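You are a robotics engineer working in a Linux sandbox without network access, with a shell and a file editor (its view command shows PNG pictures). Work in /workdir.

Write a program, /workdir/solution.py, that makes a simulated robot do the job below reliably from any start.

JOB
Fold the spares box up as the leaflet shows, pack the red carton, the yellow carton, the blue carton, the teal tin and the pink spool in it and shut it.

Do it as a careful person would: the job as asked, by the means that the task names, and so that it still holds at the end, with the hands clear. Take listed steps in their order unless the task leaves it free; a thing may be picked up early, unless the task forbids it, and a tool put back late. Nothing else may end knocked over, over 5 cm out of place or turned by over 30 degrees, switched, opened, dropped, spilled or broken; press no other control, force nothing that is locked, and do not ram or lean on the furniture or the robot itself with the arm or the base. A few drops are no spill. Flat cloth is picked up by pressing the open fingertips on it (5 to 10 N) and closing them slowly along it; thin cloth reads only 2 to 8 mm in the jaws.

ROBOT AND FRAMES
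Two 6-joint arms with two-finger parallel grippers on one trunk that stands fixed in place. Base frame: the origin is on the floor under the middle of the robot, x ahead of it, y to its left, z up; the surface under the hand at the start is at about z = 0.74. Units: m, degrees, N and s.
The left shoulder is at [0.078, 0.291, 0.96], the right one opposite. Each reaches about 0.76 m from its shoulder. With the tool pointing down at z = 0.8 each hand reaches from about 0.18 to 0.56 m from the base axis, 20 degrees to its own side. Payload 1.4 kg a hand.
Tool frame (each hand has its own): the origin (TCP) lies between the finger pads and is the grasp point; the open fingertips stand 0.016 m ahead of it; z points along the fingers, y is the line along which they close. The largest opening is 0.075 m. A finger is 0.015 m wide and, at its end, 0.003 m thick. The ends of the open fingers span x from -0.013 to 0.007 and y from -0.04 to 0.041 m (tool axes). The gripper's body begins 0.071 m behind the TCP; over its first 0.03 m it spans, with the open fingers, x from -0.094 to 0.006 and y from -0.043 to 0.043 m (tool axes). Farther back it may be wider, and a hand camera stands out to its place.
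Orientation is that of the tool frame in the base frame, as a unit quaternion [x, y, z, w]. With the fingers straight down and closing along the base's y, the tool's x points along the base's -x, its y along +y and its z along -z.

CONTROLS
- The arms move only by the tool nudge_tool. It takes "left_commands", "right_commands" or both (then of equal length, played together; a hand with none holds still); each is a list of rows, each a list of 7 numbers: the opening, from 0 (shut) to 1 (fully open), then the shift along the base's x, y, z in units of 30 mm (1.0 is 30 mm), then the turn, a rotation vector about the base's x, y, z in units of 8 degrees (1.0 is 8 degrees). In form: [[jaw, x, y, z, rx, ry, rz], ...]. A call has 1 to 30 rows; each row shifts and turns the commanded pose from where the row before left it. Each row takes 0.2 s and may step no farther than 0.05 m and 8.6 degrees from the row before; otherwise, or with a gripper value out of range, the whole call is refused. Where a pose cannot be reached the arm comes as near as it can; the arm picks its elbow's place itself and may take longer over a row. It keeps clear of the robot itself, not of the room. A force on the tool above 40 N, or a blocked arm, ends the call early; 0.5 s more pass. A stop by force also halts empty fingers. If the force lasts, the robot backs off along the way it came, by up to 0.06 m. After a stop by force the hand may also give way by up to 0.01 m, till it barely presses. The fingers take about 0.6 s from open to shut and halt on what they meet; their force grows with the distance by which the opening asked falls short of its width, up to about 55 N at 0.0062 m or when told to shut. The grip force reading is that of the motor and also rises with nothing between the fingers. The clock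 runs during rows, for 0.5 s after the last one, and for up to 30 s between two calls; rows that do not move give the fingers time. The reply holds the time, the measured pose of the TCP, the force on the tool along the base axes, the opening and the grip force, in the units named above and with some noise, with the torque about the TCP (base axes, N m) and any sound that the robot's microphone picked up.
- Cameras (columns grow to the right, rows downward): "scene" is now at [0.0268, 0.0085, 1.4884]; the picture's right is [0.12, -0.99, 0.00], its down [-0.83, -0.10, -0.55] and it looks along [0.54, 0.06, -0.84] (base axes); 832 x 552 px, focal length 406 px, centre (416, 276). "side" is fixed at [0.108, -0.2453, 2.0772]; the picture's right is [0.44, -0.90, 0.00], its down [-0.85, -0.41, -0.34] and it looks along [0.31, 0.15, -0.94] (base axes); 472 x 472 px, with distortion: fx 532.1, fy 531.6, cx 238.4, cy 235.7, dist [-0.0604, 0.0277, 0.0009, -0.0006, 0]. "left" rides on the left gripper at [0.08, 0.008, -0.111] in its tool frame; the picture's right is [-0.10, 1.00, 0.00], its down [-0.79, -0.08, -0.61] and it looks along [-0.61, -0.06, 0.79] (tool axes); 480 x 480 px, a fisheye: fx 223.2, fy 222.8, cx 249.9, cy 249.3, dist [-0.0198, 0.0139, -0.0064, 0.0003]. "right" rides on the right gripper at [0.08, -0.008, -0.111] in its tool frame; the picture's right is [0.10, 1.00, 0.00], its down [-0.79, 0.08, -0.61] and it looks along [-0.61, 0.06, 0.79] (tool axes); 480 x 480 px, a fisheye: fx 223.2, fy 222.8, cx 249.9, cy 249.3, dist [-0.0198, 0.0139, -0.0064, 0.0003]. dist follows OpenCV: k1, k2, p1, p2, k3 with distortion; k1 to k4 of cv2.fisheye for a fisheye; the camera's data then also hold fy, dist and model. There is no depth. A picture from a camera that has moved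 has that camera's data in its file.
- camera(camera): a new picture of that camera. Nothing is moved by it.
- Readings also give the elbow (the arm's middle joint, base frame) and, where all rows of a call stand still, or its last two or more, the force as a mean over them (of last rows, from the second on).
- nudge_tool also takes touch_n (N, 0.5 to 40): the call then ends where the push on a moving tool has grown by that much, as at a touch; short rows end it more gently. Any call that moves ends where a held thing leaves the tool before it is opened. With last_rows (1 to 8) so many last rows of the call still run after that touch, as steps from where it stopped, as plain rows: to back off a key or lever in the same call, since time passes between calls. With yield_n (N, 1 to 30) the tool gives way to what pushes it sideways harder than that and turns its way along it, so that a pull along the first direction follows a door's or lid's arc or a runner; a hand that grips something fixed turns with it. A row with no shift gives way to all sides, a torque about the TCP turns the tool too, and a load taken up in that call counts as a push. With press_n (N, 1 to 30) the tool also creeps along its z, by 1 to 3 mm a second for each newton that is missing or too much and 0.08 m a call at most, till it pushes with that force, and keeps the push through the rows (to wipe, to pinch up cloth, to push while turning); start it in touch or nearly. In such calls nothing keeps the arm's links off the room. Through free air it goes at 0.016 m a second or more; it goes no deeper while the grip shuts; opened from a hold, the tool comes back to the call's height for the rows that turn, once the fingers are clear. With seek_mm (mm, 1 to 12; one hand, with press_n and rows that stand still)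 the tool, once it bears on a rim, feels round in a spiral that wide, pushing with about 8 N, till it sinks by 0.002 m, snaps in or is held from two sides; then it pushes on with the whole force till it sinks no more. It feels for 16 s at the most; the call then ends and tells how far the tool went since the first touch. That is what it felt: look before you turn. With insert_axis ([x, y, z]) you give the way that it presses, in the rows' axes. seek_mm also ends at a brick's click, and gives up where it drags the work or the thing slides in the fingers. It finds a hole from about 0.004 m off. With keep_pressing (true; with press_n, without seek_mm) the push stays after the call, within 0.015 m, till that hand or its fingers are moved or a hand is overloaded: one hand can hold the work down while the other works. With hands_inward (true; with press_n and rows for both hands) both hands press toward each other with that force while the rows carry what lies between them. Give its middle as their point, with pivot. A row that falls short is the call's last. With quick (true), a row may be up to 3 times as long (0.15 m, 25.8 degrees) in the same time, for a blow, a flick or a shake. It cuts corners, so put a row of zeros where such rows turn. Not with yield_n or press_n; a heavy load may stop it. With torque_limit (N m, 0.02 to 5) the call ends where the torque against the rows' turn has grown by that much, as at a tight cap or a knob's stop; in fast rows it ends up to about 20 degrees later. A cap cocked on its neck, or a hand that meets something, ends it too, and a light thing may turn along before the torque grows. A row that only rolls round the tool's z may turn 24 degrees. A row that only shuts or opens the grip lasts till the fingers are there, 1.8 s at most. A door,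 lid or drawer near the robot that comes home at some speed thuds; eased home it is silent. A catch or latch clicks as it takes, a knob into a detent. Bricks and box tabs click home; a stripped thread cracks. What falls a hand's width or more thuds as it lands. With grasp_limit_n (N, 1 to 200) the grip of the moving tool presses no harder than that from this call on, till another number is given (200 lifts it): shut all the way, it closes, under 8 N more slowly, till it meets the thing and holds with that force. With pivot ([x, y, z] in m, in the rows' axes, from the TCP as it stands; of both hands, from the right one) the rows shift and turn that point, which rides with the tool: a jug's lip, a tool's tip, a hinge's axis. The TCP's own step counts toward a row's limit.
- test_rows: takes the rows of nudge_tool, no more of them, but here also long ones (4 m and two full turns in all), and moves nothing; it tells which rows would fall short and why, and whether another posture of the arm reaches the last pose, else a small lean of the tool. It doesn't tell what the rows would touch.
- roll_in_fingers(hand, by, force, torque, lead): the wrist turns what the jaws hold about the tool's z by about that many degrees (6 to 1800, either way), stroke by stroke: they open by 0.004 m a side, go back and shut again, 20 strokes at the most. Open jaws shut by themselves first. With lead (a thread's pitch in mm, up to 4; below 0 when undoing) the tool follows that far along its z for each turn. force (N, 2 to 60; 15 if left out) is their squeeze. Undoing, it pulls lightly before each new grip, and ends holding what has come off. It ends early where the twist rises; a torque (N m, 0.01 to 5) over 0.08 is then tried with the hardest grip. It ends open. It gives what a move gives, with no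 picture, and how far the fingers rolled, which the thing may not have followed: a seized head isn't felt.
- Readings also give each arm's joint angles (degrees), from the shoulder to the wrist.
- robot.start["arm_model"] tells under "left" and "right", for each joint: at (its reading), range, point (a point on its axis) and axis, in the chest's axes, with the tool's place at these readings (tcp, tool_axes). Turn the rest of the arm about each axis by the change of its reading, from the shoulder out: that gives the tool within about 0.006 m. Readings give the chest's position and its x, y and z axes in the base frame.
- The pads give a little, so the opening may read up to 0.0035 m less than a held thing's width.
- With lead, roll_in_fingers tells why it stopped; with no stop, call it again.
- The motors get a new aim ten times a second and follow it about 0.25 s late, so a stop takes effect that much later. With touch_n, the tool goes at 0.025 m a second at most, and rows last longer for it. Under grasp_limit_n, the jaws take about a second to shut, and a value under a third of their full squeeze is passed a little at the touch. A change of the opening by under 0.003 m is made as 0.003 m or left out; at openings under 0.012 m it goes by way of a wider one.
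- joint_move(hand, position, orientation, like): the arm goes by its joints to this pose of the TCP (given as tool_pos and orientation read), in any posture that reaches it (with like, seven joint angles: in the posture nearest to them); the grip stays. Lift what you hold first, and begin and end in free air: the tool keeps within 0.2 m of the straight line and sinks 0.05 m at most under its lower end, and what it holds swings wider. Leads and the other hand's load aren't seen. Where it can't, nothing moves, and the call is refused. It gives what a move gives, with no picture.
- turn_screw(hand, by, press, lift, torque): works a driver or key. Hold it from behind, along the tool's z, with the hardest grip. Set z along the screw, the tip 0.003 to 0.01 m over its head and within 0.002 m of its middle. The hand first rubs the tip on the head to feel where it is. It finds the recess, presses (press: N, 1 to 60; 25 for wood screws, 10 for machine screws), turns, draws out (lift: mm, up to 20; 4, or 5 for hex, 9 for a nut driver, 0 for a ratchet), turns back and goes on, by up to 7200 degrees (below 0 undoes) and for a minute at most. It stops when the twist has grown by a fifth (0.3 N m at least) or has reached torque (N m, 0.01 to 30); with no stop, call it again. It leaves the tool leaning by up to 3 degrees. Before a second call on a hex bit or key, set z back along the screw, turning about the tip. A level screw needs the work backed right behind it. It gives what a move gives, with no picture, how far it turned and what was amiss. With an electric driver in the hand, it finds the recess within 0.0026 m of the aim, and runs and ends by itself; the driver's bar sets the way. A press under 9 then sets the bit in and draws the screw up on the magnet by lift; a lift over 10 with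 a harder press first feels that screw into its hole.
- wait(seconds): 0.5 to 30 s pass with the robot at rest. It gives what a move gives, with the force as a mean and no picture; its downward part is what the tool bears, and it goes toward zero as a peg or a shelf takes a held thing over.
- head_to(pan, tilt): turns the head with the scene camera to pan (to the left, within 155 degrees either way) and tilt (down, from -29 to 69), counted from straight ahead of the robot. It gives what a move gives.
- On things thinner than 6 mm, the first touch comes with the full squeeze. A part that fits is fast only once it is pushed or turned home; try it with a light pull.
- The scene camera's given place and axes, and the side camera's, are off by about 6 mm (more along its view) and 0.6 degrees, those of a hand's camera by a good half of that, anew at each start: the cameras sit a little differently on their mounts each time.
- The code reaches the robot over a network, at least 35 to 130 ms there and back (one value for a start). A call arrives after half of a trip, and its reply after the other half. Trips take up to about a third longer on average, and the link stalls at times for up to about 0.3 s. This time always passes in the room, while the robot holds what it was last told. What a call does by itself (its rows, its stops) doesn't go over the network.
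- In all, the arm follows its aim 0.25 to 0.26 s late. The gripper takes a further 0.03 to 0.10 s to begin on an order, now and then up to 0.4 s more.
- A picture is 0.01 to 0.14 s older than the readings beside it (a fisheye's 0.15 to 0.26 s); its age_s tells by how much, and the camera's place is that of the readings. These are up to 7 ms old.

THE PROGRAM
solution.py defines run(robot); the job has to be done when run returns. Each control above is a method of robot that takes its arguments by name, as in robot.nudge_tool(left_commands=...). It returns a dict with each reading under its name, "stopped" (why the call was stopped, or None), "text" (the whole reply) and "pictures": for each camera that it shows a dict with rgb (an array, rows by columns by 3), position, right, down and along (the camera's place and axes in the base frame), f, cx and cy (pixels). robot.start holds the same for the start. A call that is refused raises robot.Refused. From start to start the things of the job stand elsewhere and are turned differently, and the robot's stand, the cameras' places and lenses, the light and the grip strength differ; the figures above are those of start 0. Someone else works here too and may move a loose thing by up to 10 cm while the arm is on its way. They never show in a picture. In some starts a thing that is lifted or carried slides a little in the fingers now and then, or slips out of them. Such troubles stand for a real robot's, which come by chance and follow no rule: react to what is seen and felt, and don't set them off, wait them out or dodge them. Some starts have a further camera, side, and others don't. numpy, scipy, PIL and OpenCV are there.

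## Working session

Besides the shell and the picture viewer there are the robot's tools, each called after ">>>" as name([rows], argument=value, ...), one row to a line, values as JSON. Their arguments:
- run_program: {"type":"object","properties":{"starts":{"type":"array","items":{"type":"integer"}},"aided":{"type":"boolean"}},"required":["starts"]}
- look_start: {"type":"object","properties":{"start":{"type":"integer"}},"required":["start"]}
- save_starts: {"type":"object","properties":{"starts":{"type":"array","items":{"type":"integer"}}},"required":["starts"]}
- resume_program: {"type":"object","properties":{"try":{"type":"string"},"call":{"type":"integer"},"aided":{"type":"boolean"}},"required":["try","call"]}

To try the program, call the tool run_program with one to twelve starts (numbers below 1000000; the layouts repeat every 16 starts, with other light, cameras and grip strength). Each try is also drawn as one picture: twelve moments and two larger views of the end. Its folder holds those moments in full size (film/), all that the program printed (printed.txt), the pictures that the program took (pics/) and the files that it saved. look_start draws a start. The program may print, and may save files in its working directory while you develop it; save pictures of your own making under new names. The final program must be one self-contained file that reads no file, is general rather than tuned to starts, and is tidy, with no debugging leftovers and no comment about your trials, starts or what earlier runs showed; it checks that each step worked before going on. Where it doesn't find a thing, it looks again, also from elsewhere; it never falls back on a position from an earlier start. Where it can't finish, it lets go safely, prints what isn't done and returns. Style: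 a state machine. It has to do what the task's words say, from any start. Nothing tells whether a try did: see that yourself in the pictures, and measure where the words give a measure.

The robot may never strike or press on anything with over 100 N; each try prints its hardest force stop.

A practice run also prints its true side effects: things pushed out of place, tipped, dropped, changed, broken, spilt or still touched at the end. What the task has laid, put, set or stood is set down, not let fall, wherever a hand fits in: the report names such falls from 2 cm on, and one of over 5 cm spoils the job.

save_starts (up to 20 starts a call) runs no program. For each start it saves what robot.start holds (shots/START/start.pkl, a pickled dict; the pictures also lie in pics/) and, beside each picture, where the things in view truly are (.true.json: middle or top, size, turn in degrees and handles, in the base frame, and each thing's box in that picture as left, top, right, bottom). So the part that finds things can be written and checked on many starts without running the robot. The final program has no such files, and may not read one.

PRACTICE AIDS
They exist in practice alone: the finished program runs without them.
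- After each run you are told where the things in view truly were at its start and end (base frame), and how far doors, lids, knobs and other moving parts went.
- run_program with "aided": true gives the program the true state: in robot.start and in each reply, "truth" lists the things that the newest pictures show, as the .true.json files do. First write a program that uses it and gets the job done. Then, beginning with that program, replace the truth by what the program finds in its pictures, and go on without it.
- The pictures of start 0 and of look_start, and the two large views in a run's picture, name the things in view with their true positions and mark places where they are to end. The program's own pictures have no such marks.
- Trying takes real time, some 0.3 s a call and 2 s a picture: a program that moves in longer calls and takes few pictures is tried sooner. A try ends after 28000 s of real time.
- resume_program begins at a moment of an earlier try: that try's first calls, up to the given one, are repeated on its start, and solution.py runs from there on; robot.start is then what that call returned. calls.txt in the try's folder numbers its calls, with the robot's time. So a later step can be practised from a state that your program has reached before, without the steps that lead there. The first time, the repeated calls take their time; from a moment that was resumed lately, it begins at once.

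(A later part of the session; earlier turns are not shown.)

```bash
cd /workdir && cat src/c_picture.py src/d_fit.py src/d_spares.py
```

```text
# ---------------------------------------------------------------- pictures

class Picture:
    """A camera's picture with its lens and its pose as the robot reads it."""

    def __init__(self, data):
        self.rgb = np.ascontiguousarray(data["rgb"])
        axes = np.array([data["right"], data["down"], data["along"]], float).T
        self.pose = pose(Rotation.from_matrix(axes).as_matrix(), 1000 * np.asarray(data["position"], float))
        self.focal = vec(data["f"], data.get("fy", data["f"]))
        self.centre = vec(data["cx"], data["cy"]) - 0.5
        self.fisheye = data.get("model") == "fisheye"
        self.dist = np.asarray(data.get("dist", np.zeros(5)), float)
        red, green, blue = np.moveaxis(np.log(self.rgb.astype(np.float32) + 4), 2, 0)
        # brightness, yellowness and redness; light and shade add to the first alone
        self.tones = np.dstack([(red + green + blue) / 3, (red + green) / 2 - blue, red - green])

    def pixels(self, points):
        """Where points given in the camera's own frame show."""
        x, y, z = np.moveaxis(points, -1, 0)
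        k = self.dist
        if self.fisheye:
            radius = np.hypot(x, y) + 1e-9
            angle = np.arctan2(radius, z)
            gain = angle * np.polyval([k[3], k[2], k[1], k[0], 1], np.minimum(angle, 1.5) ** 2) / radius
            u, v = x * gain, y * gain
        else:
            a, b = x / np.maximum(z, 1), y / np.maximum(z, 1)
            r2 = a * a + b * b
            gain = np.polyval([k[4], k[1], k[0], 1], r2)
            u = a * gain + 2 * k[2] * a * b + k[3] * (r2 + 2 * a * a)
            v = b * gain + 2 * k[3] * a * b + k[2] * (r2 + 2 * b * b)
        return np.stack([u, v], -1) * self.focal + self.centre

    def shows(self, pixels):
        height, width = self.rgb.shape[:2]
        inside = ((pixels > 3) & (pixels < [width - 4, height - 4])).all(-1)
        return inside & (np.linalg.norm(pixels - self.centre, axis=-1) < 236) if self.fisheye else inside

    def sample(self, pixels, image=None):
        grid = pixels.astype(np.float32).reshape(pixels.shape[0], -1, 2)
        values = cv2.remap(self.tones if image is None else image, grid, None, cv2.INTER_LINEAR)
        return values.reshape(pixels.shape[:-1] + values.shape[2:])


# ---------------------------------------------------------------- fitting the blank's lines to a picture

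class Strokes:
    """The creases and cut edges of the flat blank, in short pieces."""

    def __init__(self):
        lines = [(0, "o", vec(s * 37, 85, CARD), vec(s * 75, 85, CARD)) for s in (-1, 1)]
        for index, panel in enumerate(PANELS.values()):
            lines += [(index, *line) for line in zip(panel.kinds, panel.outline, np.roll(panel.outline, -1, axis=0))]
        rows = []
        for index, kind, a, b in lines:
            a, b = a + 3 * unit(b - a), b - 3 * unit(b - a)
            count = max(1, round(np.linalg.norm(b - a) / 19)) * (kind != "-")
            rows += [(index, kind, a + (b - a) * (i + 0.5) / count, (b - a) / count / 2) for i in range(count)]
        self.panel, self.kind, self.middle, self.half = map(np.array, zip(*rows))

    def placed(self, angles, index):
        """Middles and half lengths of some strokes at the given crease angles."""
        frames = np.array(list(panel_frames(angles).values()))[self.panel[index]]
        middle, half = (np.einsum("nij,nj->ni", frames[:, :3, :3], v[index]) for v in (self.middle, self.half))
        return middle + frames[:, :3, 3], half


STROKES = Strokes()


class Evidence:
    """For each visible stroke and each offset across it, how much the picture there looks as the stroke should."""
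    STEP, BLUR = 0.5, 0.9
    WINDOW = np.arange(-6.25, 6.3, STEP)
    GRAIN, DRIFT = (0.012, 0.007), (0.013, 0.005)  # noise of a profile's steps in either tone: each alone, and together

    def __init__(self, picture, camera, angles, reach, panels):
        self.picture = picture
        eye, view = camera[:3, 3], inverse(camera)

        def show(points):
            return picture.pixels(apply(view, points))
        index = np.flatnonzero(np.isin(STROKES.panel, [NAMES.index(name) for name in panels]))
        middle, half = STROKES.placed(angles, index)
        solid, along = Solid(angles), show(middle + half) - show(middle - half)
        aside = unit(np.cross(half, middle - eye))
        depths = solid.cast(eye, unit(np.vstack([middle + 2.5 * aside, middle - 2.5 * aside]) - eye))[0].reshape(2, -1)
        keep = depths.max(0) > np.linalg.norm(middle - eye, axis=1) - 9
        keep &= picture.shows(show(middle)) & (np.linalg.norm(along, axis=1) > 3)
        self.index, self.offsets = index[keep], np.arange(-reach, reach + 0.1, self.STEP)
        middle, half, aside = middle[keep], half[keep], aside[keep]
        self.centre, self.across = show(middle), unit(along[keep, ::-1] * [1, -1])
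        self.scores = self.clear = np.zeros((0, len(self.offsets)), bool)
        if keep.any():
            aside /= ((show(middle + aside) - self.centre) * self.across).sum(1)[:, None]
            rays = unit(middle[:, None] + aside[:, None] * self.WINDOW[:, None] - eye)
            self.features = solid.cast(eye, rays.reshape(-1, 3))[1].reshape(*rays.shape[:2], -1)
            line = show(middle[:, None] + half[:, None] * np.linspace(-0.9, 0.9, 12)[:, None])
            span = np.arange(self.WINDOW[0] - reach, self.WINDOW[-1] + reach + 0.1, self.STEP)
            grid = line[:, :, None] + self.across[:, None, None] * span[:, None]
            self.rate(picture.sample(grid), picture.shows(grid))

    def rate(self, tones, shown):
        """Scores the odds that a profile's steps come from the expected surfaces rather than from plain card or table."""
        warm = tones[..., 1] + tones[..., 2]
        brown = shown & (np.abs(warm - np.percentile(warm[:, :, warm.shape[2] // 2], 65)) < 0.35)
        self.clear = sliding_window_view(brown.mean(1), len(self.WINDOW), axis=1)[..., 4:-4].min(2) > 0.7
        self.steps = np.diff(sliding_window_view(tones.mean(1), len(self.WINDOW), axis=1)[..., 2:-2:2])
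        basis = np.diff(ndimage.gaussian_filter1d(self.features, self.BLUR / self.STEP, axis=1, mode="nearest")[:, 2:-2:2], axis=1)
        count, odds = basis.shape[1], 0
        apart = np.subtract.outer(np.arange(count), np.arange(count))
        for tone in (0, 1):
            mean, spread = Solid.LOOKS.T[2 * tone:2 * tone + 2]
            plain = self.GRAIN[tone] ** 2 * np.eye(count) + self.DRIFT[tone] ** 2 * np.exp(-(apart / 4) ** 2)
            expected = basis @ mean
            cover = plain + (basis * spread ** 2) @ basis.swapaxes(1, 2) + np.eye(count) * (0.5 * expected[:, None]) ** 2
            odds += likelihood(self.steps[:, :, tone] - expected[:, None], cover) - likelihood(self.steps[:, :, tone], plain[None])
        self.scores = np.tanh(np.logaddexp(odds, -1.5) / 10) * self.clear

    def shifts(self, camera, angles):
        """How far across themselves the strokes move in the picture with another pose."""
        middle = STROKES.placed(angles, self.index)[0]
        return ((self.picture.pixels(apply(inverse(camera), middle)) - self.centre) * self.across).sum(1)


def likelihood(values, cover, freedom=5):
    """Log density of a heavy-tailed distribution, but for a constant."""
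    square = ((values @ np.linalg.inv(cover)) * values).sum(-1)
    return -0.5 * (np.linalg.slogdet(cover)[1][:, None] + (freedom + values.shape[-1]) * np.log1p(square / freedom))


class Fit:
    """Finds the parameters at which the blank's lines best lie on those of some pictures.

    model(x) gives the cameras' poses in the box frame and the crease angles; spread is how far
    each parameter is expected to lie from zero.
    """

    def __init__(self, pictures, model, spread, panels=NAMES, passes=((45, 1.0), (20, 0.4), (5, 0))):
        self.pictures, self.model, self.spread, self.panels = pictures, model, np.asarray(spread, float), panels
        self.x = np.zeros(len(spread))
        self.random = np.random.default_rng(0)
        self.matched, self.share, self.merit, self.error = 0, 0.0, -np.inf, self.spread
        self.seen = dict.fromkeys(NAMES, (0, 0))
        for reach, breadth in passes:
            if not self.linearise(reach):
                break
            if breadth:
                self.search(breadth)
            else:
                self.polish()
        self.cameras, self.angles = model(self.x)

    def linearise(self, reach):
        cameras, angles = self.model(self.x)
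        self.evidence = [Evidence(p, c, angles, reach, self.panels) for p, c in zip(self.pictures, cameras)]
        self.scores = np.vstack([e.scores for e in self.evidence])
        self.offsets = self.evidence[0].offsets
        columns = []
        for step in np.diag(self.spread * 0.01):
            cameras, angles = self.model(self.x + step)
            columns.append(np.concatenate([e.shifts(c, angles) for e, c in zip(self.evidence, cameras)]) / 0.01)
        self.slopes = np.array(columns).T
        return len(self.scores) >= 3

    def search(self, breadth):
        """Cross-entropy search, with the scores blurred as far as the candidates still scatter; then along single lines."""
        now = self.x / self.spread
        mean, cover = np.zeros(len(now)), np.eye(len(now)) * breadth ** 2
        rows = np.arange(len(self.scores))
        widths = vec(0.7, 1.5, 3, 6)
        blurred = np.array([ndimage.gaussian_filter1d(ndimage.maximum_filter1d(
            self.scores, 1 + 2 * int(w), axis=1), w / Evidence.STEP * 0.6, axis=1) for w in widths])

        def ranked(tries, scores):
            columns = np.clip((tries @ self.slopes.T - self.offsets[0]) / Evidence.STEP + 0.5, 0, len(self.offsets) - 1)
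            return tries[np.argsort(0.25 * ((tries + now) ** 2).sum(1) - scores[rows, columns.astype(int)].sum(1))]
        for _ in range(14 * (len(now) > 1)):
            tries = self.random.multivariate_normal(mean, cover, 1200, method="cholesky")
            level = np.abs(np.log((tries[:99] @ self.slopes.T).std(0)[:, None] * 0.35 / widths + 1e-9)).argmin(1)
            best = ranked(tries, blurred[level, rows])[:60]
            mean, cover = best.mean(0), 0.75 * np.cov(best.T) + 0.25 * cover
        loose = np.linalg.inv(self.slopes.T @ self.slopes + np.eye(len(now)))
        for line in [*np.eye(len(now)), *unit(loose), *np.eye(len(now))]:
            mean = ranked(mean + np.linspace(-3, 3, 101)[:, None] * line, blurred[0])[0]
        self.x = (now + mean) * self.spread

    def polish(self):
        """Robust least squares on the nearest peaks."""
        now, step = self.x / self.spread, np.zeros(len(self.x))
        scores = np.maximum(self.scores, 1e-3)
        for width in (2.0, 1.5, 1.0, 1.0):
            shifts = self.slopes @ step
            top = (scores * np.exp(-0.5 * ((self.offsets - shifts[:, None]) / (2 * width)) ** 2)).argmax(1)
            near = scores * (np.abs(self.offsets - self.offsets[top, None]) < 1.6)
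            peaks, strength = near ** 6 @ self.offsets / (near ** 6).sum(1), near.max(1)
            weight = strength / (1 + ((peaks - shifts) / width) ** 2) ** 2
            normal = (self.slopes.T * weight) @ self.slopes / 0.7 ** 2 + np.eye(len(now))
            step = np.linalg.solve(normal, self.slopes.T @ (weight * peaks) / 0.7 ** 2 - now)
        self.x = (now + step) * self.spread
        self.error = np.sqrt(np.diag(np.linalg.inv(normal))) * self.spread
        self.misses = peaks - self.slopes @ step
        self.hits = (np.abs(self.misses) < 1.5) & (strength > 0.15)
        clear = np.concatenate([e.clear[:, len(self.offsets) // 2] for e in self.evidence]) | self.hits
        panel = np.concatenate([STROKES.panel[e.index] for e in self.evidence])
        self.matched, self.share = int(self.hits.sum()), self.hits.sum() / max(1, clear.sum())
        found = np.where(np.abs(self.offsets - (self.slopes @ step)[:, None]) < 0.8, self.scores, -0.2).max(1)
        self.merit = (found - 0.2 * clear).sum() - 0.1 * ((now + step) ** 2).sum()
        self.seen = {name: (int(self.hits[panel == i].sum()), int(clear[panel == i].sum())) for i, name in enumerate(NAMES)}


def top_view(picture, camera, height, origin, size, pitch):
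    """The picture's tones on a level plane, rows along x and columns along y, and where they are known."""
    x, y = np.mgrid[:size[0], :size[1]] * pitch + np.reshape(origin, (2, 1, 1))
    points = apply(inverse(camera), np.dstack([x, y, np.full(x.shape, height)]))
    pixels = picture.pixels(points)
    return picture.sample(pixels), picture.shows(pixels) & (picture.fisheye | (points[..., 2] > 1))


def find_blank(picture):
    """A rough pose of the flat blank, from the pattern of its creases in the scene camera's picture."""
    origin, pitch, size = vec(-100, -900), 2.0, (540, 900)
    tones, known = top_view(picture, picture.pose, TABLE_Z + CARD, origin, size, pitch)
    warm = cv2.GaussianBlur(tones[..., 1] + tones[..., 2], (0, 0), 1.5)
    even = ndimage.minimum_filter(known, 9) & (ndimage.morphological_gradient(warm, 7) < 0.15)
    xx, xy, yy = (ndimage.gaussian_filter(tones[..., 0], 1.1, order=order, truncate=6) for order in ((2, 0), (1, 1), (0, 2)))
    middles, halves = (v[STROKES.kind == "c", :2] for v in (STROKES.middle, STROKES.half))
    best = (-np.inf, None)
    for yaw in np.arange(-60, 60, 1.0):
        plane = turn(Z * yaw)[:2, :2]
        total = 0
        for k in (0, 1):
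            along, (a, b) = plane[:, k], plane[:, 1 - k]
            stroke = np.zeros((21, 21), np.uint8)
            cv2.line(stroke, *(tuple(np.int32(160 + 150 * s * along[::-1])) for s in (-1, 1)), 255, 1, cv2.LINE_AA, 4)
            ridge = np.clip(a * a * xx + 2 * a * b * xy + b * b * yy, -0.02, 0.02) * even
            ridge = np.maximum(cv2.filter2D(ridge.astype(np.float32), -1, stroke / stroke.sum()), 0) ** 2
            ridge = cv2.GaussianBlur(ridge, (0, 0), 1.0) - cv2.GaussianBlur(ridge, (0, 0), 4.0)
            ridge = np.pad(ridge, 180)
            for i, j in np.int32(180.5 + middles[np.abs(halves[:, k]) > 1] @ plane.T / pitch):
                total = total + ridge[i:i + size[0], j:j + size[1]]
        if total.max() > best[0]:
            cell = np.unravel_index(total.argmax(), size)
            best = (total.max(), pose(turn(Z * yaw), (*(origin + pitch * np.array(cell)), TABLE_Z)))
    return best[1]


# ---------------------------------------------------------------- the spares and the table

class Spare:
    """A thing to be packed: its size, its hue as against the wood's, and its slot on the box's floor."""

    def __init__(self, size, hue, slot):
        self.size, self.hue, self.slot = vec(*size), vec(*hue), vec(*slot, CARD)
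        self.round = size[0] == size[1]

    def corners(self, size):
        """Corners in its own frame, whose origin is the middle of its foot and whose x runs along it."""
        around = np.arange(0, 360, 15) if self.round else np.arange(45, 360, 90)
        ring = np.c_[cos(around), sin(around)] / cos(around[0]) * size[:2] / 2
        return np.array([(*point, z) for point in ring for z in (0, size[2])])


SPARES = {
    "red carton": Spare((66, 44, 22), (0.2, 0.75), (0, 33)),
    "yellow carton": Spare((52, 40, 22), (0.62, 0.02), (-59, 33)),
    "blue carton": Spare((62, 42, 22), (-1.2, -0.6), (60, 33)),
    "teal tin": Spare((42, 42, 22), (-0.69, -0.82), (-42, -42)),
    "pink spool": Spare((54, 54, 16), (-0.38, 0.2), (36, -42)),
}
GREY = vec(-0.45, -0.22)


class Sighting:
    """Where a spare lies, its size as it lies, and how well it matched the picture (0 to 1)."""

    def __init__(self, frame, size, match=1.0):
        self.frame, self.size, self.match = frame, size, match


def wood_hue(tones):
    warm = tones[:, 1] + tones[:, 2]
    return np.median(tones[warm > np.percentile(warm, 88) - 0.25], axis=0)[1:]


def find_spare(name, picture, camera, around, radius):
    """Matches a spare's outline and label to the largest patch of its colour near a place; None if nothing matches."""
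    spare, eye = SPARES[name], camera[:3, 3]
    length, width, height = spare.size
    level = TABLE_Z + height
    tones, known = top_view(picture, camera, level, np.asarray(around)[:2] - radius, [radius] * 2, 2)
    if known.mean() < 0.2:
        return None
    hues = wood_hue(tones[known]) + [spare.hue, 0 * GREY, GREY, *(other.hue for other in SPARES.values())]

    def kinds(view):
        return np.linalg.norm(view[..., None, 1:] - hues, axis=-1).argmin(-1)
    density = ndimage.gaussian_filter(1.0 * known * (kinds(tones) == 0), 9, mode="constant")
    centre = np.asarray(around)[:2] - radius + 2 * np.array(np.unravel_index(density.argmax(), density.shape))
    kind = kinds(top_view(picture, camera, level, centre - 100, (201, 201), 1)[0])
    body, label = (np.float32(np.take(worth, kind, mode="clip")) for worth in ((1, -0.4, 0, 0), (0.3, -0.3, 0.8, 0.4)))

    def stencil(size, yaw, corners):
        rays = apply(pose(turn(Z * yaw), (*centre, TABLE_Z)), spare.corners(size)[corners]) - eye
        outline = (eye + rays * (level - eye[2]) / np.minimum(rays[:, 2:], -1))[:, :2] - centre + 75
        return cv2.fillConvexPoly(np.zeros((151, 151), np.float32), cv2.convexHull(np.int32(16 * outline[:, ::-1])), 1, shift=4)
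    found = []
    for size in [spare.size] + [vec(length, height, width), vec(width, height, length)] * (not spare.round):
        for yaw in [0] if spare.round else range(0, 180, 3):
            whole, lying = stencil(size, yaw, slice(None)), size[2] == height
            band = stencil(size * (1, 0.4, 1), yaw, slice(1, None, 2)) * np.float32(lying and not spare.round)
            score = cv2.matchTemplate(body, whole - band, cv2.TM_CCORR) + cv2.matchTemplate(label, band, cv2.TM_CCORR)
            shift = np.array(np.unravel_index(cv2.GaussianBlur(score, (0, 0), 1.5).argmax(), score.shape)) - 25
            frame = pose(turn(Z * yaw), (*(centre + shift), TABLE_Z))
            found.append((score.max() * (1 if lying else 0.85), Sighting(frame, size, score.max() / whole.sum())))
    best = max(found, key=lambda pair: pair[0])[1]
    return best if best.match > 0.2 else None


class Table:
    """The table's front edge, and how far each place is from what stands behind the blank (the leaflet leans back)."""
    ORIGIN, PITCH, SIZE, LEAN = vec(100, -800), 4.0, (220, 330), 25

    def __init__(self, picture, camera, box):
        tones, known = top_view(picture, camera, TABLE_Z, self.ORIGIN, self.SIZE, self.PITCH)
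        places = self.ORIGIN + self.PITCH * np.dstack(np.indices(self.SIZE))
        ahead, aside = np.moveaxis(places - box[:2, 3], -1, 0)
        warm = cv2.GaussianBlur(tones[..., 1] + tones[..., 2], (0, 0), 1)
        strange = warm < wood_hue(tones[known & (np.abs(ahead) < 180) & (np.abs(aside) < 350)]).sum() + 0.55 * GREY.sum()
        strange = ndimage.binary_opening(strange & known, np.ones((3, 3)))
        self.edge = np.median(np.where(strange & (ahead < 0), places[..., 0], self.ORIGIN[0]).max(0)[np.abs(aside[0]) < 150])
        labels, _ = ndimage.label(strange & (ahead > 120) & (np.abs(aside) < 340))
        standing = (labels > 0) & (np.bincount(labels.ravel())[labels] * self.PITCH ** 2 > 12000)
        standing[-1] = True
        self.distance = self.PITCH * (ndimage.distance_transform_edt(~standing) - ndimage.distance_transform_edt(standing))
        self.distance = ndimage.gaussian_filter(self.distance, 1.5)

    def gap(self, points):
        cells = np.moveaxis((points[..., :2] - self.ORIGIN) / self.PITCH, -1, 0)
        level = ndimage.map_coordinates(self.distance, cells, order=1, mode="nearest")
        return level * cos(self.LEAN) + (points[..., 2] - TABLE_Z) * sin(self.LEAN)
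```

```bash
cd /workdir && cat src/f_rig.py src/g_watch.py src/h_plan.py src/i_moves.py
```

```text
# ---------------------------------------------------------------- the robot

HANDS = ("left", "right")
FULL_GRIP = 200


class Trouble(Exception):
    """A step went wrong."""


def other(hand):
    return HANDS[hand == "left"]


def stance(yaw=0.0, pitch=0.0, roll=0.0):
    """Tool axes: straight down with the camera behind, turned by roll, tips swung ahead by pitch, all turned by yaw."""
    return turn(Z * yaw) @ turn(-Y * pitch) @ turn(Z * roll) @ np.diag([-1.0, 1.0, -1.0])


def upright(yaw, lean):
    """Tool axes: straight down and turned by yaw, then the body leant toward u and v by so many degrees."""
    return turn(np.cross(Z, (*lean[:2], 0))) @ stance(yaw)


def jaw(sign, width):
    """The end of one finger's inner face in the tool frame."""
    return TIP + Y * sign * width / 2


class Rig:
    """Moves the hands to true poses and takes pictures."""

    def __init__(self, robot):
        self.robot = robot
        self.arms = {hand: Arm(hand, robot.start) for hand in HANDS}
        self.head = 1000 * np.asarray(robot.start["pictures"]["scene"]["position"])
        self.clicks = 0
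        self.carrying = False

    def call(self, control, **arguments):
        try:
            reply = getattr(self.robot, control)(**arguments)
        except self.robot.Refused as refusal:
            raise Trouble(f"refused: {refusal}") from None
        if "left_tool_pos" in reply:
            for arm in self.arms.values():
                arm.read(reply)
        self.clicks += sum(line.count("click") for line in reply.get("text", "").splitlines() if line.startswith("heard"))
        return reply

    def picture(self, camera):
        picture = Picture(self.call("camera", camera=camera)["pictures"][camera])
        if camera in HANDS:
            arm = self.arms[camera]
            arm.joints = arm.solve(picture.pose @ inverse(arm.nominal_mount))
        return picture

    def face(self, place):
        """Turns the head toward a place."""
        sight = np.asarray(place) - self.head
        tilt = atan(-sight[2], np.hypot(*sight[:2]))
        self.call("head_to", pan=float(bearing(sight)), tilt=float(min(tilt, 68)))

    def move(self, paths, speed=120.0, rest=0, free=False, **options):
        """Takes each hand through its goals, at a speed in mm/s: in straight lines or, in free air, by its joints."""
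        arms = {hand: self.arms[hand] for hand in paths}
        tracks = {hand: [(arm.aim - arm.lead, arm.goal)] for hand, arm in arms.items()}
        for ends in zip(*paths.values()):
            legs, count = {}, 1
            for (hand, arm), end in zip(arms.items(), ends):
                (aim, start), end_aim = tracks[hand][-1], arm.posture(end)
                if room(end_aim) < -3:
                    raise Trouble(f"the {hand} hand can't reach its place")
                way = max(np.linalg.norm(apply(arm.chain(end_aim)[0] - arm.chain(aim)[0], TIP)),
                          abs(end.opening - start.opening) / 2, (np.abs(end_aim - aim) * (6, 6, 6, 3.5, 3.5, 3.5)).max(),
                          4.5 * np.linalg.norm(rotvec(end.axes @ start.axes.T)))
                legs[hand], count = (aim, start, end_aim, end), max(count, int(np.ceil(way / (0.2 * speed))))
            for hand, (aim, start, end_aim, end) in legs.items():
                for share in np.arange(1, count + 1) / count:
                    goal = start.toward(end, share)
                    tracks[hand].append((aim + (end_aim - aim) * share if free else arms[hand].posture(goal), goal))
        self.play({hand: self.ahead(arms[hand], track + track[-1:] * rest) for hand, track in tracks.items()}, options)
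        for arm in arms.values() if free else ():
            arm.aim = arm.aim + 0.3 * np.clip(arm.joints + arm.lead - arm.aim, -2, 2)

    @staticmethod
    def ahead(arm, track):
        """A track with each joint's aim ahead by as much as friction holds it back."""
        result = [(arm.aim, arm.goal)]
        for (before, _), (joints, goal) in zip(track, track[1:]):
            arm.lead = np.clip(arm.lead + joints - before, -LAG, LAG)
            result.append((np.clip(joints + arm.lead, *LIMITS), goal))
        return result

    def rows(self, hand, track):
        poses = self.arms[hand].chain(np.array([joints for joints, _ in track]))[0]
        return np.array([[np.clip(goal.opening / OPEN, 0, 1), *(b[:3, 3] - a[:3, 3]) / 30, *rotvec(b @ inverse(a)) / 8]
                         for a, b, (_, goal) in zip(poses, poses[1:], track[1:])])

    def play(self, tracks, options):
        """Sends tracks of joint aims as rows. A card's edge may leave the fingers on the way; any other stop is trouble."""
        while len(next(iter(tracks.values()))) > 1:
            rows = {hand: self.rows(hand, track[:31]) for hand, track in tracks.items()}
            steps = np.vstack(list(rows.values()))
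            if np.linalg.norm(steps[:, 1:4], axis=1).max() > 1.6 or np.linalg.norm(steps[:, 4:], axis=1).max() > 1.06:
                tracks = {hand: track[:1] + [step for a, b in zip(track, track[1:]) for step in (((a[0] + b[0]) / 2, b[1]), b)]
                          for hand, track in tracks.items()}
                continue
            reply = self.call("nudge_tool", **{f"{hand}_commands": rows[hand].tolist() for hand in rows}, **options)
            stop, done = reply["stopped"], len(steps) // len(rows)
            done = min(done, int(re.search(r"row (\d+)|$", stop or "")[1] or done))
            for hand, arm in self.arms.items():
                if hand in tracks:
                    arm.aim, arm.goal = tracks[hand][done]
                    if stop or f"{hand} hand out of reach" in reply["text"]:
                        arm.aim_here(arm.goal.opening)
                elif stop:
                    self.call("nudge_tool", **{f"{hand}_commands": self.rows(
                        hand, [(joints, arm.goal) for joints in np.linspace(arm.joints, arm.aim, 7)]).tolist()})
            if "out of reach" in reply["text"]:
                raise Trouble("a hand fell short of its way")
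            if stop and (self.carrying or "left the tool" not in stop):
                raise Trouble(stop)
            tracks = {hand: [(self.arms[hand].aim, None)] + track[done + (not stop):] for hand, track in tracks.items()}


# ---------------------------------------------------------------- keeping track of the box

PARKED = {"left": Goal((290, 450, 930), stance(30, 15), OPEN), "right": Goal((230, -570, 950), stance(-55, 20), OPEN)}


def family(names):
    """Some panels with all that hang on them."""
    result = set(names)
    for name, panel in PANELS.items():
        if panel.parent in result:
            result.add(name)
    return result


def slid(box, u, v, yaw):
    return box @ pose(turn(Z * yaw), (u, v, 0))


class Watch:
    """What is known of the box and the spares, and the looks that keep it true."""

    def __init__(self, robot):
        self.rig = Rig(robot)
        self.arms = self.rig.arms
        self.box = self.table = None
        self.angles = dict.fromkeys(NAMES[1:], 0.0)
        self.spares = {}
        self.head_error = np.eye(4)

    def view(self, camera):
        picture = self.rig.picture(camera)
        return picture, self.arms[camera].camera if camera in HANDS else picture.pose @ self.head_error

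    def find_flat_box(self):
        """Finds the flat blank, and from its known size the error in the scene camera's pose."""
        for x, y in ((430, -150), (350, -350), (450, 150), (600, -150)):
            self.rig.face((x, y, TABLE_Z))
            picture = self.rig.picture("scene")
            box = find_blank(picture)
            fit = Fit([picture], lambda x: ([inverse(slid(box, *x[:3])) @ picture.pose @ pose(turn(x[3:6]), x[6:])], {}),
                      [8, 8, 1.5, 0.4, 0.4, 0.4, 3, 3, 6], passes=((30, 1.0), (12, 0.4), (5, 0), (4, 0)))
            if fit.share > 0.7 and fit.matched > 70:
                self.box, self.head_error = slid(box, *fit.x[:3]), pose(turn(fit.x[3:6]), fit.x[6:])
                self.table = Table(picture, picture.pose @ self.head_error, self.box)
                return
        raise Trouble("the flat box is nowhere to be seen")

    def find_spares(self):
        view = self.view("scene")
        sightings = {name: find_spare(name, *view, apply(self.box, (0, 130, 0)), 420) for name in SPARES}
        self.spares = {name: sighting for name, sighting in sightings.items() if sighting}

    def fit(self, views, box, angles, slack, loose, **more):
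        """Fits the box's place (within about slack) and the loose angles (within about their values) to some views."""
        def model(x):
            drift = x[-9:] if slack else np.zeros(9)
            cameras = [about(apply(camera, 140 * Z), drift[3:6], drift[6:]) @ camera if picture.fisheye else camera
                       for picture, camera in views]
            return ([inverse(slid(box, *drift[:3])) @ camera for camera in cameras],
                    {**angles, **{name: angles[name] + change for name, change in zip(loose, x)}})
        spread = list(loose.values()) + [slack, slack, slack / 3.5, 0.4, 0.4, 1, 1, 1, 1] * bool(slack)
        fit = Fit([picture for picture, _ in views], model, spread, **more)
        fit.box = slid(box, *fit.x[-9:-6]) if slack else box
        return fit

    def look(self, *hands, guesses=({},), slack=5):
        """Measures the box's place and the creases named in the guesses, of which the first is the likeliest."""
        views = [self.view(camera) for camera in ("scene", *hands)]
        angles, doubted = {**self.angles, **guesses[0]}, dict.fromkeys(guesses[0], 5)
        loose = {**{name: 2 for name, angle in angles.items() if abs(angle) > 3}, **doubted}
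        fit = self.fit(views, self.box, angles, slack, loose)
        if fit.share < 0.72:
            wide = max((self.fit(views[:1], slid(self.box, *offset), angles, 25, {})
                        for offset in product((0, -60, 60), (0, -60, 60), (0, -18, 18))), key=lambda each: each.merit)
            wide = self.fit(views, wide.box, angles, 4, loose)
            fit = wide if wide.merit > fit.merit + 5 else fit
        if len(guesses) > 1:
            views = [(picture, fit.box @ camera) for (picture, _), camera in zip(views, fit.cameras)]
            rivals = [self.fit(views, fit.box, {**fit.angles, **guess}, 0, doubted, passes=((20, 1.0), (4, 0))) for guess in guesses]
            best = max(rivals, key=lambda each: each.merit + (each is rivals[0]))
            fit = self.fit(views, fit.box, best.angles, 2, loose, passes=((8, 0.4), (4, 0)))
        if fit.share < 0.6 or fit.matched < 25:
            raise Trouble("the box doesn't look as it should")
        self.box = fit.box
        self.angles.update({name: fit.angles[name] for name in doubted})

    def measure(self, *hands, names=(), slack=5):
        """Looks, expecting the named creases about where they were."""
        self.look(*hands, guesses=[{name: self.angles[name] for name in names}], slack=slack)


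# ---------------------------------------------------------------- choosing postures and routes

DECK_EDGE, DECK_TOP = 169.0, 875.0
RIMS = [np.vstack([np.linspace(a, b, 3, endpoint=False) for a, b in zip(panel.outline, np.roll(panel.outline, -1, axis=0))])
        for panel in PANELS.values()]


def excess(value):
    return np.maximum(value, 0)


def body_gap(points):
    """How far points are from the robot's deck and the feet of its arms."""
    x, y, z = np.moveaxis(points, -1, 0)
    out, up = np.minimum(np.maximum(x - DECK_EDGE, np.abs(y) - 436), np.hypot(x - 60, np.abs(y) - 300) - 140), z - DECK_TOP
    return np.hypot(excess(out), excess(up)) + np.minimum(np.maximum(out, up), 0)


def block_gap(points, blocks):
    """How far points are from the nearest of some blocks, each a frame with its least and greatest corner."""
    gap = np.full(points.shape[:-1], 999.0)
    for frame, least, greatest in blocks:
        local = apply(inverse(frame), points)
        out = np.maximum(least - local, local - greatest)
        gap = np.minimum(gap, np.sqrt((excess(out) ** 2).sum(-1)) + np.minimum(out.max(-1), 0))
    return gap


def arm_gap(left, right):
    return (np.linalg.norm(left[:, :, None] - right[:, None], axis=-1) - RADII - RADII[:, None]).min((1, 2))


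class Plan:
    def __init__(self, values, box, cost, fault):
        self.values, self.box, self.cost, self.fault = values, box, cost, fault


class Planner(Watch):
    """Chooses how the hands stand for a step, where the box should lie for it, and ways through the air."""

    def __init__(self, robot):
        super().__init__(robot)
        self.packed = []

    def raised_panels(self, moving=()):
        frames = panel_frames(self.angles)
        return [(frames[name], vec(*panel.corners.min(0), 0), vec(*panel.corners.max(0), CARD)) for name, panel in PANELS.items()
                if name not in family(moving) and apply(frames[name], panel.outline)[:, 2].max() > 12]

    def spare_blocks(self, but):
        return [(seen.frame, -vec(*seen.size[:2] / 2, 99), seen.size * (0.5, 0.5, 1))
                for name, seen in self.spares.items() if name not in but]

    def hand_faults(self, paths, box, panels, spares):
        """By how much the hands' goals come too near the joints' limits, the robot, the table and what is on it."""
        faults, balls = {}, []
        for hand in filter(paths.get, HANDS):
            arm, goals = self.arms[hand], [goal.moved(box) for goal in paths[hand]]
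            joints, aims = arm.postures(goals)
            openings = [goal.opening for goal in goals]
            true, aimed = arm.balls(joints, openings, arm.errors), arm.balls(aims, openings, 0 * arm.errors)
            balls.append((true, aimed))
            over = arm.joints_for(goals[0].but(Z * excess(TABLE_Z + 75 - goals[0].place[2])).tool)
            gap = np.min([block_gap(apply(inverse(box), true), panels), block_gap(true, spares), self.table.gap(true)], axis=0) - RADII
            faults.update({
                (hand, "over"): excess([6 - room(over)]),
                (hand, "joints"): excess(9 - np.minimum(room(joints), room(aims) + 4)),
                (hand, "nod"): 1.5 * excess(joints[:, 3] + arm.errors[3] + 6 - NOD_STOP),
                (hand, "body"): 0.5 * excess(np.maximum(12 - body_gap(true), 15 - body_gap(aimed)) + RADII).max(1),
                (hand, "table"): 0.5 * excess(TABLE_Z + 18 - (true[..., 2] - RADII)[:, :-10].min(1)),
                (hand, "things"): 0.5 * excess(np.maximum(14 - gap[:, :-10].min(1), 5 - gap[:, -10:].min(1)))})
        for kind, (left, right) in enumerate(zip(*balls)) if len(balls) == 2 else ():
            faults["arms", kind] = 0.25 * excess(32 - arm_gap(left, right))
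        faults["edge"] = 0.5 * excess(self.table.edge + 18 - apply(box, paths.get("on table", [(0, 0, 0)]))[:, 0])
        return faults

    def box_faults(self, box, rim, rising):
        """By how much the box would come too near the robot, the table's edge, the leaflet and the loose spares."""
        points = apply(box, rim)
        return 0.8 * excess([(8 - body_gap(points[rising] * (1, 1, 0))).max(initial=0), 14 - self.table.gap(points).min(),
                             self.table.edge + 85 - apply(box, [(0, 60, 0), (0, -90, 0)])[:, 0].min(),
                             22 - block_gap(points, self.spare_blocks(self.packed)).min()])

    def choose(self, make, values, options=((),), moving=(), freedom=(), also_at=()):
        """The best plan for make(*option, *values), which gives the hands' goals in the box frame.

        Each value is given as (usual, leeway); freedom is the leeway of the box's place (u, v, yaw).
        """
        home, count = self.box, len(values)
        usual, leeway = np.array(list(values) + [(0, amount) for amount in freedom], float).T
        panels, spares, frames = self.raised_panels(moving), self.spare_blocks(moving), panel_frames(self.angles)
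        rim = np.vstack([apply(frames[name], points) for name, points in zip(NAMES, RIMS)])
        rising = (rim[:, 2] > 12) | np.repeat([name in family(moving) for name in NAMES], [len(points) for points in RIMS])

        def residuals(x, option):
            chosen = usual + leeway * x
            self.box = slid(home, *chosen[count:]) if freedom else home
            paths = make(*option, *chosen[:count])
            faults = [fault for box in (self.box, *also_at) for fault in self.hand_faults(paths, box, panels, spares).values()]
            faults += [self.box_faults(self.box, rim, rising)] * (not also_at)
            return np.concatenate([x, x ** 3 / 4, [paths.get("toll", 0)], *faults])
        plans = []
        for option in options:
            result = least_squares(residuals, np.full(len(usual), 0.1), max_nfev=30, ftol=3e-3, xtol=1e-3, args=(option,))
            fault = residuals(result.x, option)[2 * len(usual) + 1:].max()
            plans.append(Plan((*option, *(usual + leeway * result.x)[:count]), self.box, result.cost, fault))
        self.box = home
        return min(plans, key=lambda plan: plan.cost)

    def leeway(self, hand, joints, opening):
        """By how much postures of an arm are clear enough for a flight."""
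        arm, mate, openings = self.arms[hand], self.arms[other(hand)], np.full(len(joints), opening)
        balls, panels = arm.balls(joints, openings, arm.errors), self.raised_panels()
        gaps = [body_gap(arm.balls(joints, openings, 0 * arm.errors)) - 15, self.table.gap(balls) - 14,
                block_gap(apply(inverse(self.box), balls), panels) - 14, balls[..., 2] - TABLE_Z - (66 if panels else 40)]
        return np.min([(np.min(gaps, axis=0) - RADII).min(1), 3 * (room(joints) - 3),
                       arm_gap(balls, mate.balls(mate.joints[None], [mate.width], mate.errors)) - 30,
                       arm_gap(arm.balls(joints, openings, 0 * arm.errors), mate.balls(mate.aim[None], [mate.width], 0 * mate.errors)) - 30],
                      axis=0)

    def above(self, hand, goal):
        """The lowest place straight over a goal from which the hand can fly."""
        goals = [goal.slack(Z * lift) for lift in range(0, 130, 6)]
        joints = self.arms[hand].postures([each.moved(self.box) for each in goals])[0]
        return goals[(np.minimum(self.leeway(hand, joints, goal.opening), 5) - np.arange(len(goals))).argmax()]

    def route(self, hand, goal):
        """Goals in the base frame by way of which an arm's joints get clear to a goal."""
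        arm, random = self.arms[hand], np.random.default_rng(0)
        straight, opening = np.linspace(arm.aim, arm.posture(goal), 4), max(goal.opening, arm.width)
        ends = np.minimum(self.leeway(hand, straight[[0, -1]], opening) - 3, 0)
        needed = np.minimum(np.interp(np.arange(36), (2, 14), (ends[0], 0)), np.interp(np.arange(36), (21, 33), (0, ends[1])))
        best, shortfall = straight, np.full(36, np.inf)
        for attempt in range(250):
            way = best + random.normal(0, random.uniform(2, 18), (4, 6)) * vec(0, 1, 1, 0)[:, None] * (attempt > 0)
            joints = np.vstack([np.linspace(a, b, 12) for a, b in zip(way, way[1:])])
            short = excess(needed - self.leeway(hand, joints, opening))
            if short @ short < shortfall @ shortfall:
                best, shortfall = way, short
            if shortfall.max() < 2:
                break
        if shortfall.max() > 16:
            raise Trouble(f"no free way for the {hand} hand")
        tools = arm.true_tool(best[1:3], arm.errors)
        return [Goal(apply(tool, TIP), tool[:3, :3], goal.opening) for tool in tools] + [goal]


# ---------------------------------------------------------------- moves that many steps share

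SIGNS = ((1,), (-1,))


def face_grip(point, heading, flip, opening=0):
    """A grip on a flat panel's two faces, with the fingers pointing along heading."""
    return Goal(point, np.array([np.cross(flip * Z, heading), flip * Z, heading]).T, opening)


def presser(u, v, yaw, lean, force):
    """Open fingers that press the card on the table."""
    return Goal((u, v, CARD), upright(yaw, -lean * vec(cos(yaw), sin(yaw))), 60, force=force)


class Hands(Planner):
    """Moves of the hands, with goals in the box frame."""

    def here(self, hand):
        return self.arms[hand].goal.moved(inverse(self.box))

    def off(self, hand, goal):
        """How far a hand is read to be from a goal."""
        return apply(inverse(self.box), self.arms[hand].at(goal.anchor)) - goal.place

    def go(self, hand, *goals, speed=40, rest=0, **options):
        self.rig.move({hand: [goal.moved(self.box) for goal in goals]}, speed, rest, **options)

    def fly(self, hand, goal):
        self.rig.move({hand: self.route(hand, goal.moved(self.box))}, 160, rest=1, free=True, grasp_limit_n=FULL_GRIP)

    def rise(self, hand):
        start = self.here(hand).slack()
        clear = self.above(hand, start)
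        if clear.place[2] > start.place[2]:
            self.go(hand, start, clear, speed=90)

    def travel(self, hand, goal):
        """Takes a hand to just over a goal."""
        self.rise(hand)
        self.fly(hand, self.above(hand, goal))

    def park(self, *hands):
        for hand in hands:
            if np.linalg.norm(self.arms[hand].at() - PARKED[hand].place) > 50:
                self.rise(hand)
                self.fly(hand, PARKED[hand].moved(inverse(self.box)))

    def confirm(self, hand, *names):
        """A last look from near by before a hand closes in."""
        before = self.box
        self.measure(hand, names=names)
        if np.linalg.norm(apply(self.box - before, RIMS[0]), axis=1).max() > 20:
            raise Trouble("the box has been moved")

    def settle(self, hand, goal):
        """Brings a hand in free air right to a goal; returns the shift that this took."""
        shift = np.zeros(3)
        for _ in range(3):
            self.go(hand, goal.but(shift), speed=70, rest=1)
            miss = self.off(hand, goal)
            if np.linalg.norm(miss) < 1.5:
                break
            shift -= 0.8 * miss
        return shift

    def feel_table(self, hand, goal):
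        """Lowers a hand on to a goal on the table; returns how high it then reads."""
        for depth in (3, 7, 11):
            self.go(hand, goal.slack(-Z * depth), speed=30, rest=1)
            if self.off(hand, goal)[2] + depth > 2.8:
                break
        return self.off(hand, goal)[2]

    def hold_down(self, hand, goal):
        self.travel(hand, goal)
        self.go(hand, goal.slack(Z * 8), speed=80)
        self.go(hand, goal.slack(-Z * 1.5), goal, speed=30)

    def wall_grip(self, wall, flip, along, lean):
        panel = PANELS[wall]
        point = panel.hinge + 20 * panel.outward + along * np.abs(panel.axis) + Z * 3.5 * (wall == "front")
        grip = face_grip(point, -panel.outward, flip, 40)
        return grip.but(axes=grip.axes @ turn(-Y * lean)).moved(panel_frames({wall: 90})[wall])

    def take_wall(self, hand, grip):
        self.travel(hand, grip)
        self.go(hand, grip, speed=60)
        self.close_on_card(hand, grip)

    def close_on_card(self, hand, grip):
        self.go(hand, grip.but(opening=0), rest=4, grasp_limit_n=40)
        if self.arms[hand].width > 12:
            self.go(hand, grip.but(opening=0), rest=4)
        if self.arms[hand].width > 12:
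            raise Trouble(f"the {hand} hand hasn't closed on the card")

    def leave_wall(self, hand):
        self.go(hand, self.here(hand).slack(opening=36), rest=2, grasp_limit_n=FULL_GRIP)
        self.rise(hand)

    def walls(self):
        """The walls by which the box can be held."""
        return [wall for wall in ("near side", "far side", "front") if self.angles[wall] > 78]

    def carry(self, target):
        """Slides and turns the box by one of its walls."""
        hand, *values = self.choose(
            lambda hand, *values: {hand: [self.wall_grip(*values)]}, [(0, 32), (8, 15)],
            product(HANDS, self.walls(), (1, -1)), also_at=[target]).values
        self.take_wall(hand, self.wall_grip(*values))
        grip, start, motion = self.here(hand).but(force=-Z), self.box, inverse(self.box) @ target
        way = [slid(start, *motion[:2, 3] * share, bearing(motion[:3, 0]) * share) for share in (0.25, 0.5, 0.75, 1)]
        try:
            self.rig.move({hand: [grip.moved(box) for box in way]}, 60, rest=1)
        finally:
            moved = self.arms[hand].tool @ inverse(grip.tool)
            self.box = pose(turn(Z * bearing(moved[:3, 0])), (*moved[:2, 3], TABLE_Z))
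        self.leave_wall(hand)
        return hand

    def drag(self, target):
        """Slides the flat blank under pressing fingers."""
        shift = apply(inverse(self.box), target[:3, 3])
        press = presser(*self.choose(lambda *values: {"right": [presser(*values, -14 * Z)]},
                                     [(0, 25), (-30, 25), (0, 60), (0, 15)], also_at=[target]).values, -14 * Z)
        self.hold_down("right", press)
        self.go("right", press.but(1.15 * shift, force=press.force + 5.6 * unit(shift)), speed=60, rest=2)
        self.box = target
        return "right"

    def arrange(self, make, values, options=((),), moving=()):
        """Plans a step, and first moves the box if the hands can then do it better. Returns the plan's values."""
        options = list(options)
        plan = self.choose(make, values, options, moving)
        for gain in (3, 6, 12):
            if plan.cost < gain:
                break
            better = self.choose(make, values, options, moving, freedom=(90, 90, 35 if self.walls() else 0.01))
            if better.cost > 0.85 * plan.cost - gain:
                break
            self.park(*HANDS)
            self.park(self.carry(better.box) if self.walls() else self.drag(better.box))
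            self.measure(slack=14)
            if self.packed:
                self.find_spares()
            plan = self.choose(make, values, options, moving)
        if plan.fault > 10:
            raise Trouble("the hands find no room for the next step")
        return plan.values

    def viewpoints(self, hand, count, seed):
        """Well spread poses from which a hand's camera sees the flat blank."""
        arm, random, found = self.arms[hand], np.random.default_rng(seed), []
        for _ in range(1500):
            v = random.uniform(-40, 190) if hand == "left" else random.uniform(-300, 110)
            place = apply(self.box, (random.uniform(-90, 80), v, random.uniform(55, 110)))
            yaw = bearing(place - arm.base) + random.uniform(-50, 50)
            goal = Goal(place, stance(yaw, random.uniform(0, 42), random.uniform(-75, 75)), OPEN)
            joints = arm.posture(goal)
            if self.leeway(hand, joints[None], OPEN)[0] > 20:
                found.append((joints, goal.moved(inverse(self.box))))
            if len(found) == 60:
                break
        chosen = found[:1]
        while len(chosen) < min(count, len(found)):
            chosen.append(max(found, key=lambda a: min(np.linalg.norm((a[0] - b[0]) * [2, 1, 1, 1, 2, 0.7]) for b in chosen)))
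        return [goal for _, goal in sorted(chosen, key=lambda a: a[0][5])]

    def calibrate(self, hand, seed):
        """Finds an arm's errors from its camera's views of the flat blank; tells whether the views agree."""
        arm, views, pictures = self.arms[hand], [], []
        for goal in self.viewpoints(hand, 12, seed):
            self.rig.move({hand: self.route(hand, goal.moved(self.box))}, 160, rest=2, free=True)
            pictures.append(self.rig.picture(hand))
            camera, tip = inverse(self.box) @ arm.camera, apply(inverse(self.box), arm.at())
            fit = Fit(pictures[-1:], lambda x: ([about(tip, x[:3], x[3:]) @ camera], {}), [3, 3, 3, 12, 12, 8],
                      passes=((55, 1.0), (25, 0.4), (6, 0), (4, 0)))
            if fit.share > 0.7 and fit.matched > 40:
                views.append((arm.joints, self.box @ fit.cameras[0]))
                if len(views) == 2:
                    arm.calibrate(views, find_fingers(pictures, arm.nominal_mount))
        misfit = arm.calibrate(views, find_fingers(pictures, arm.nominal_mount)) if views else np.inf
        self.park(hand)
        return len(views) >= 8 and misfit < 2.5
```

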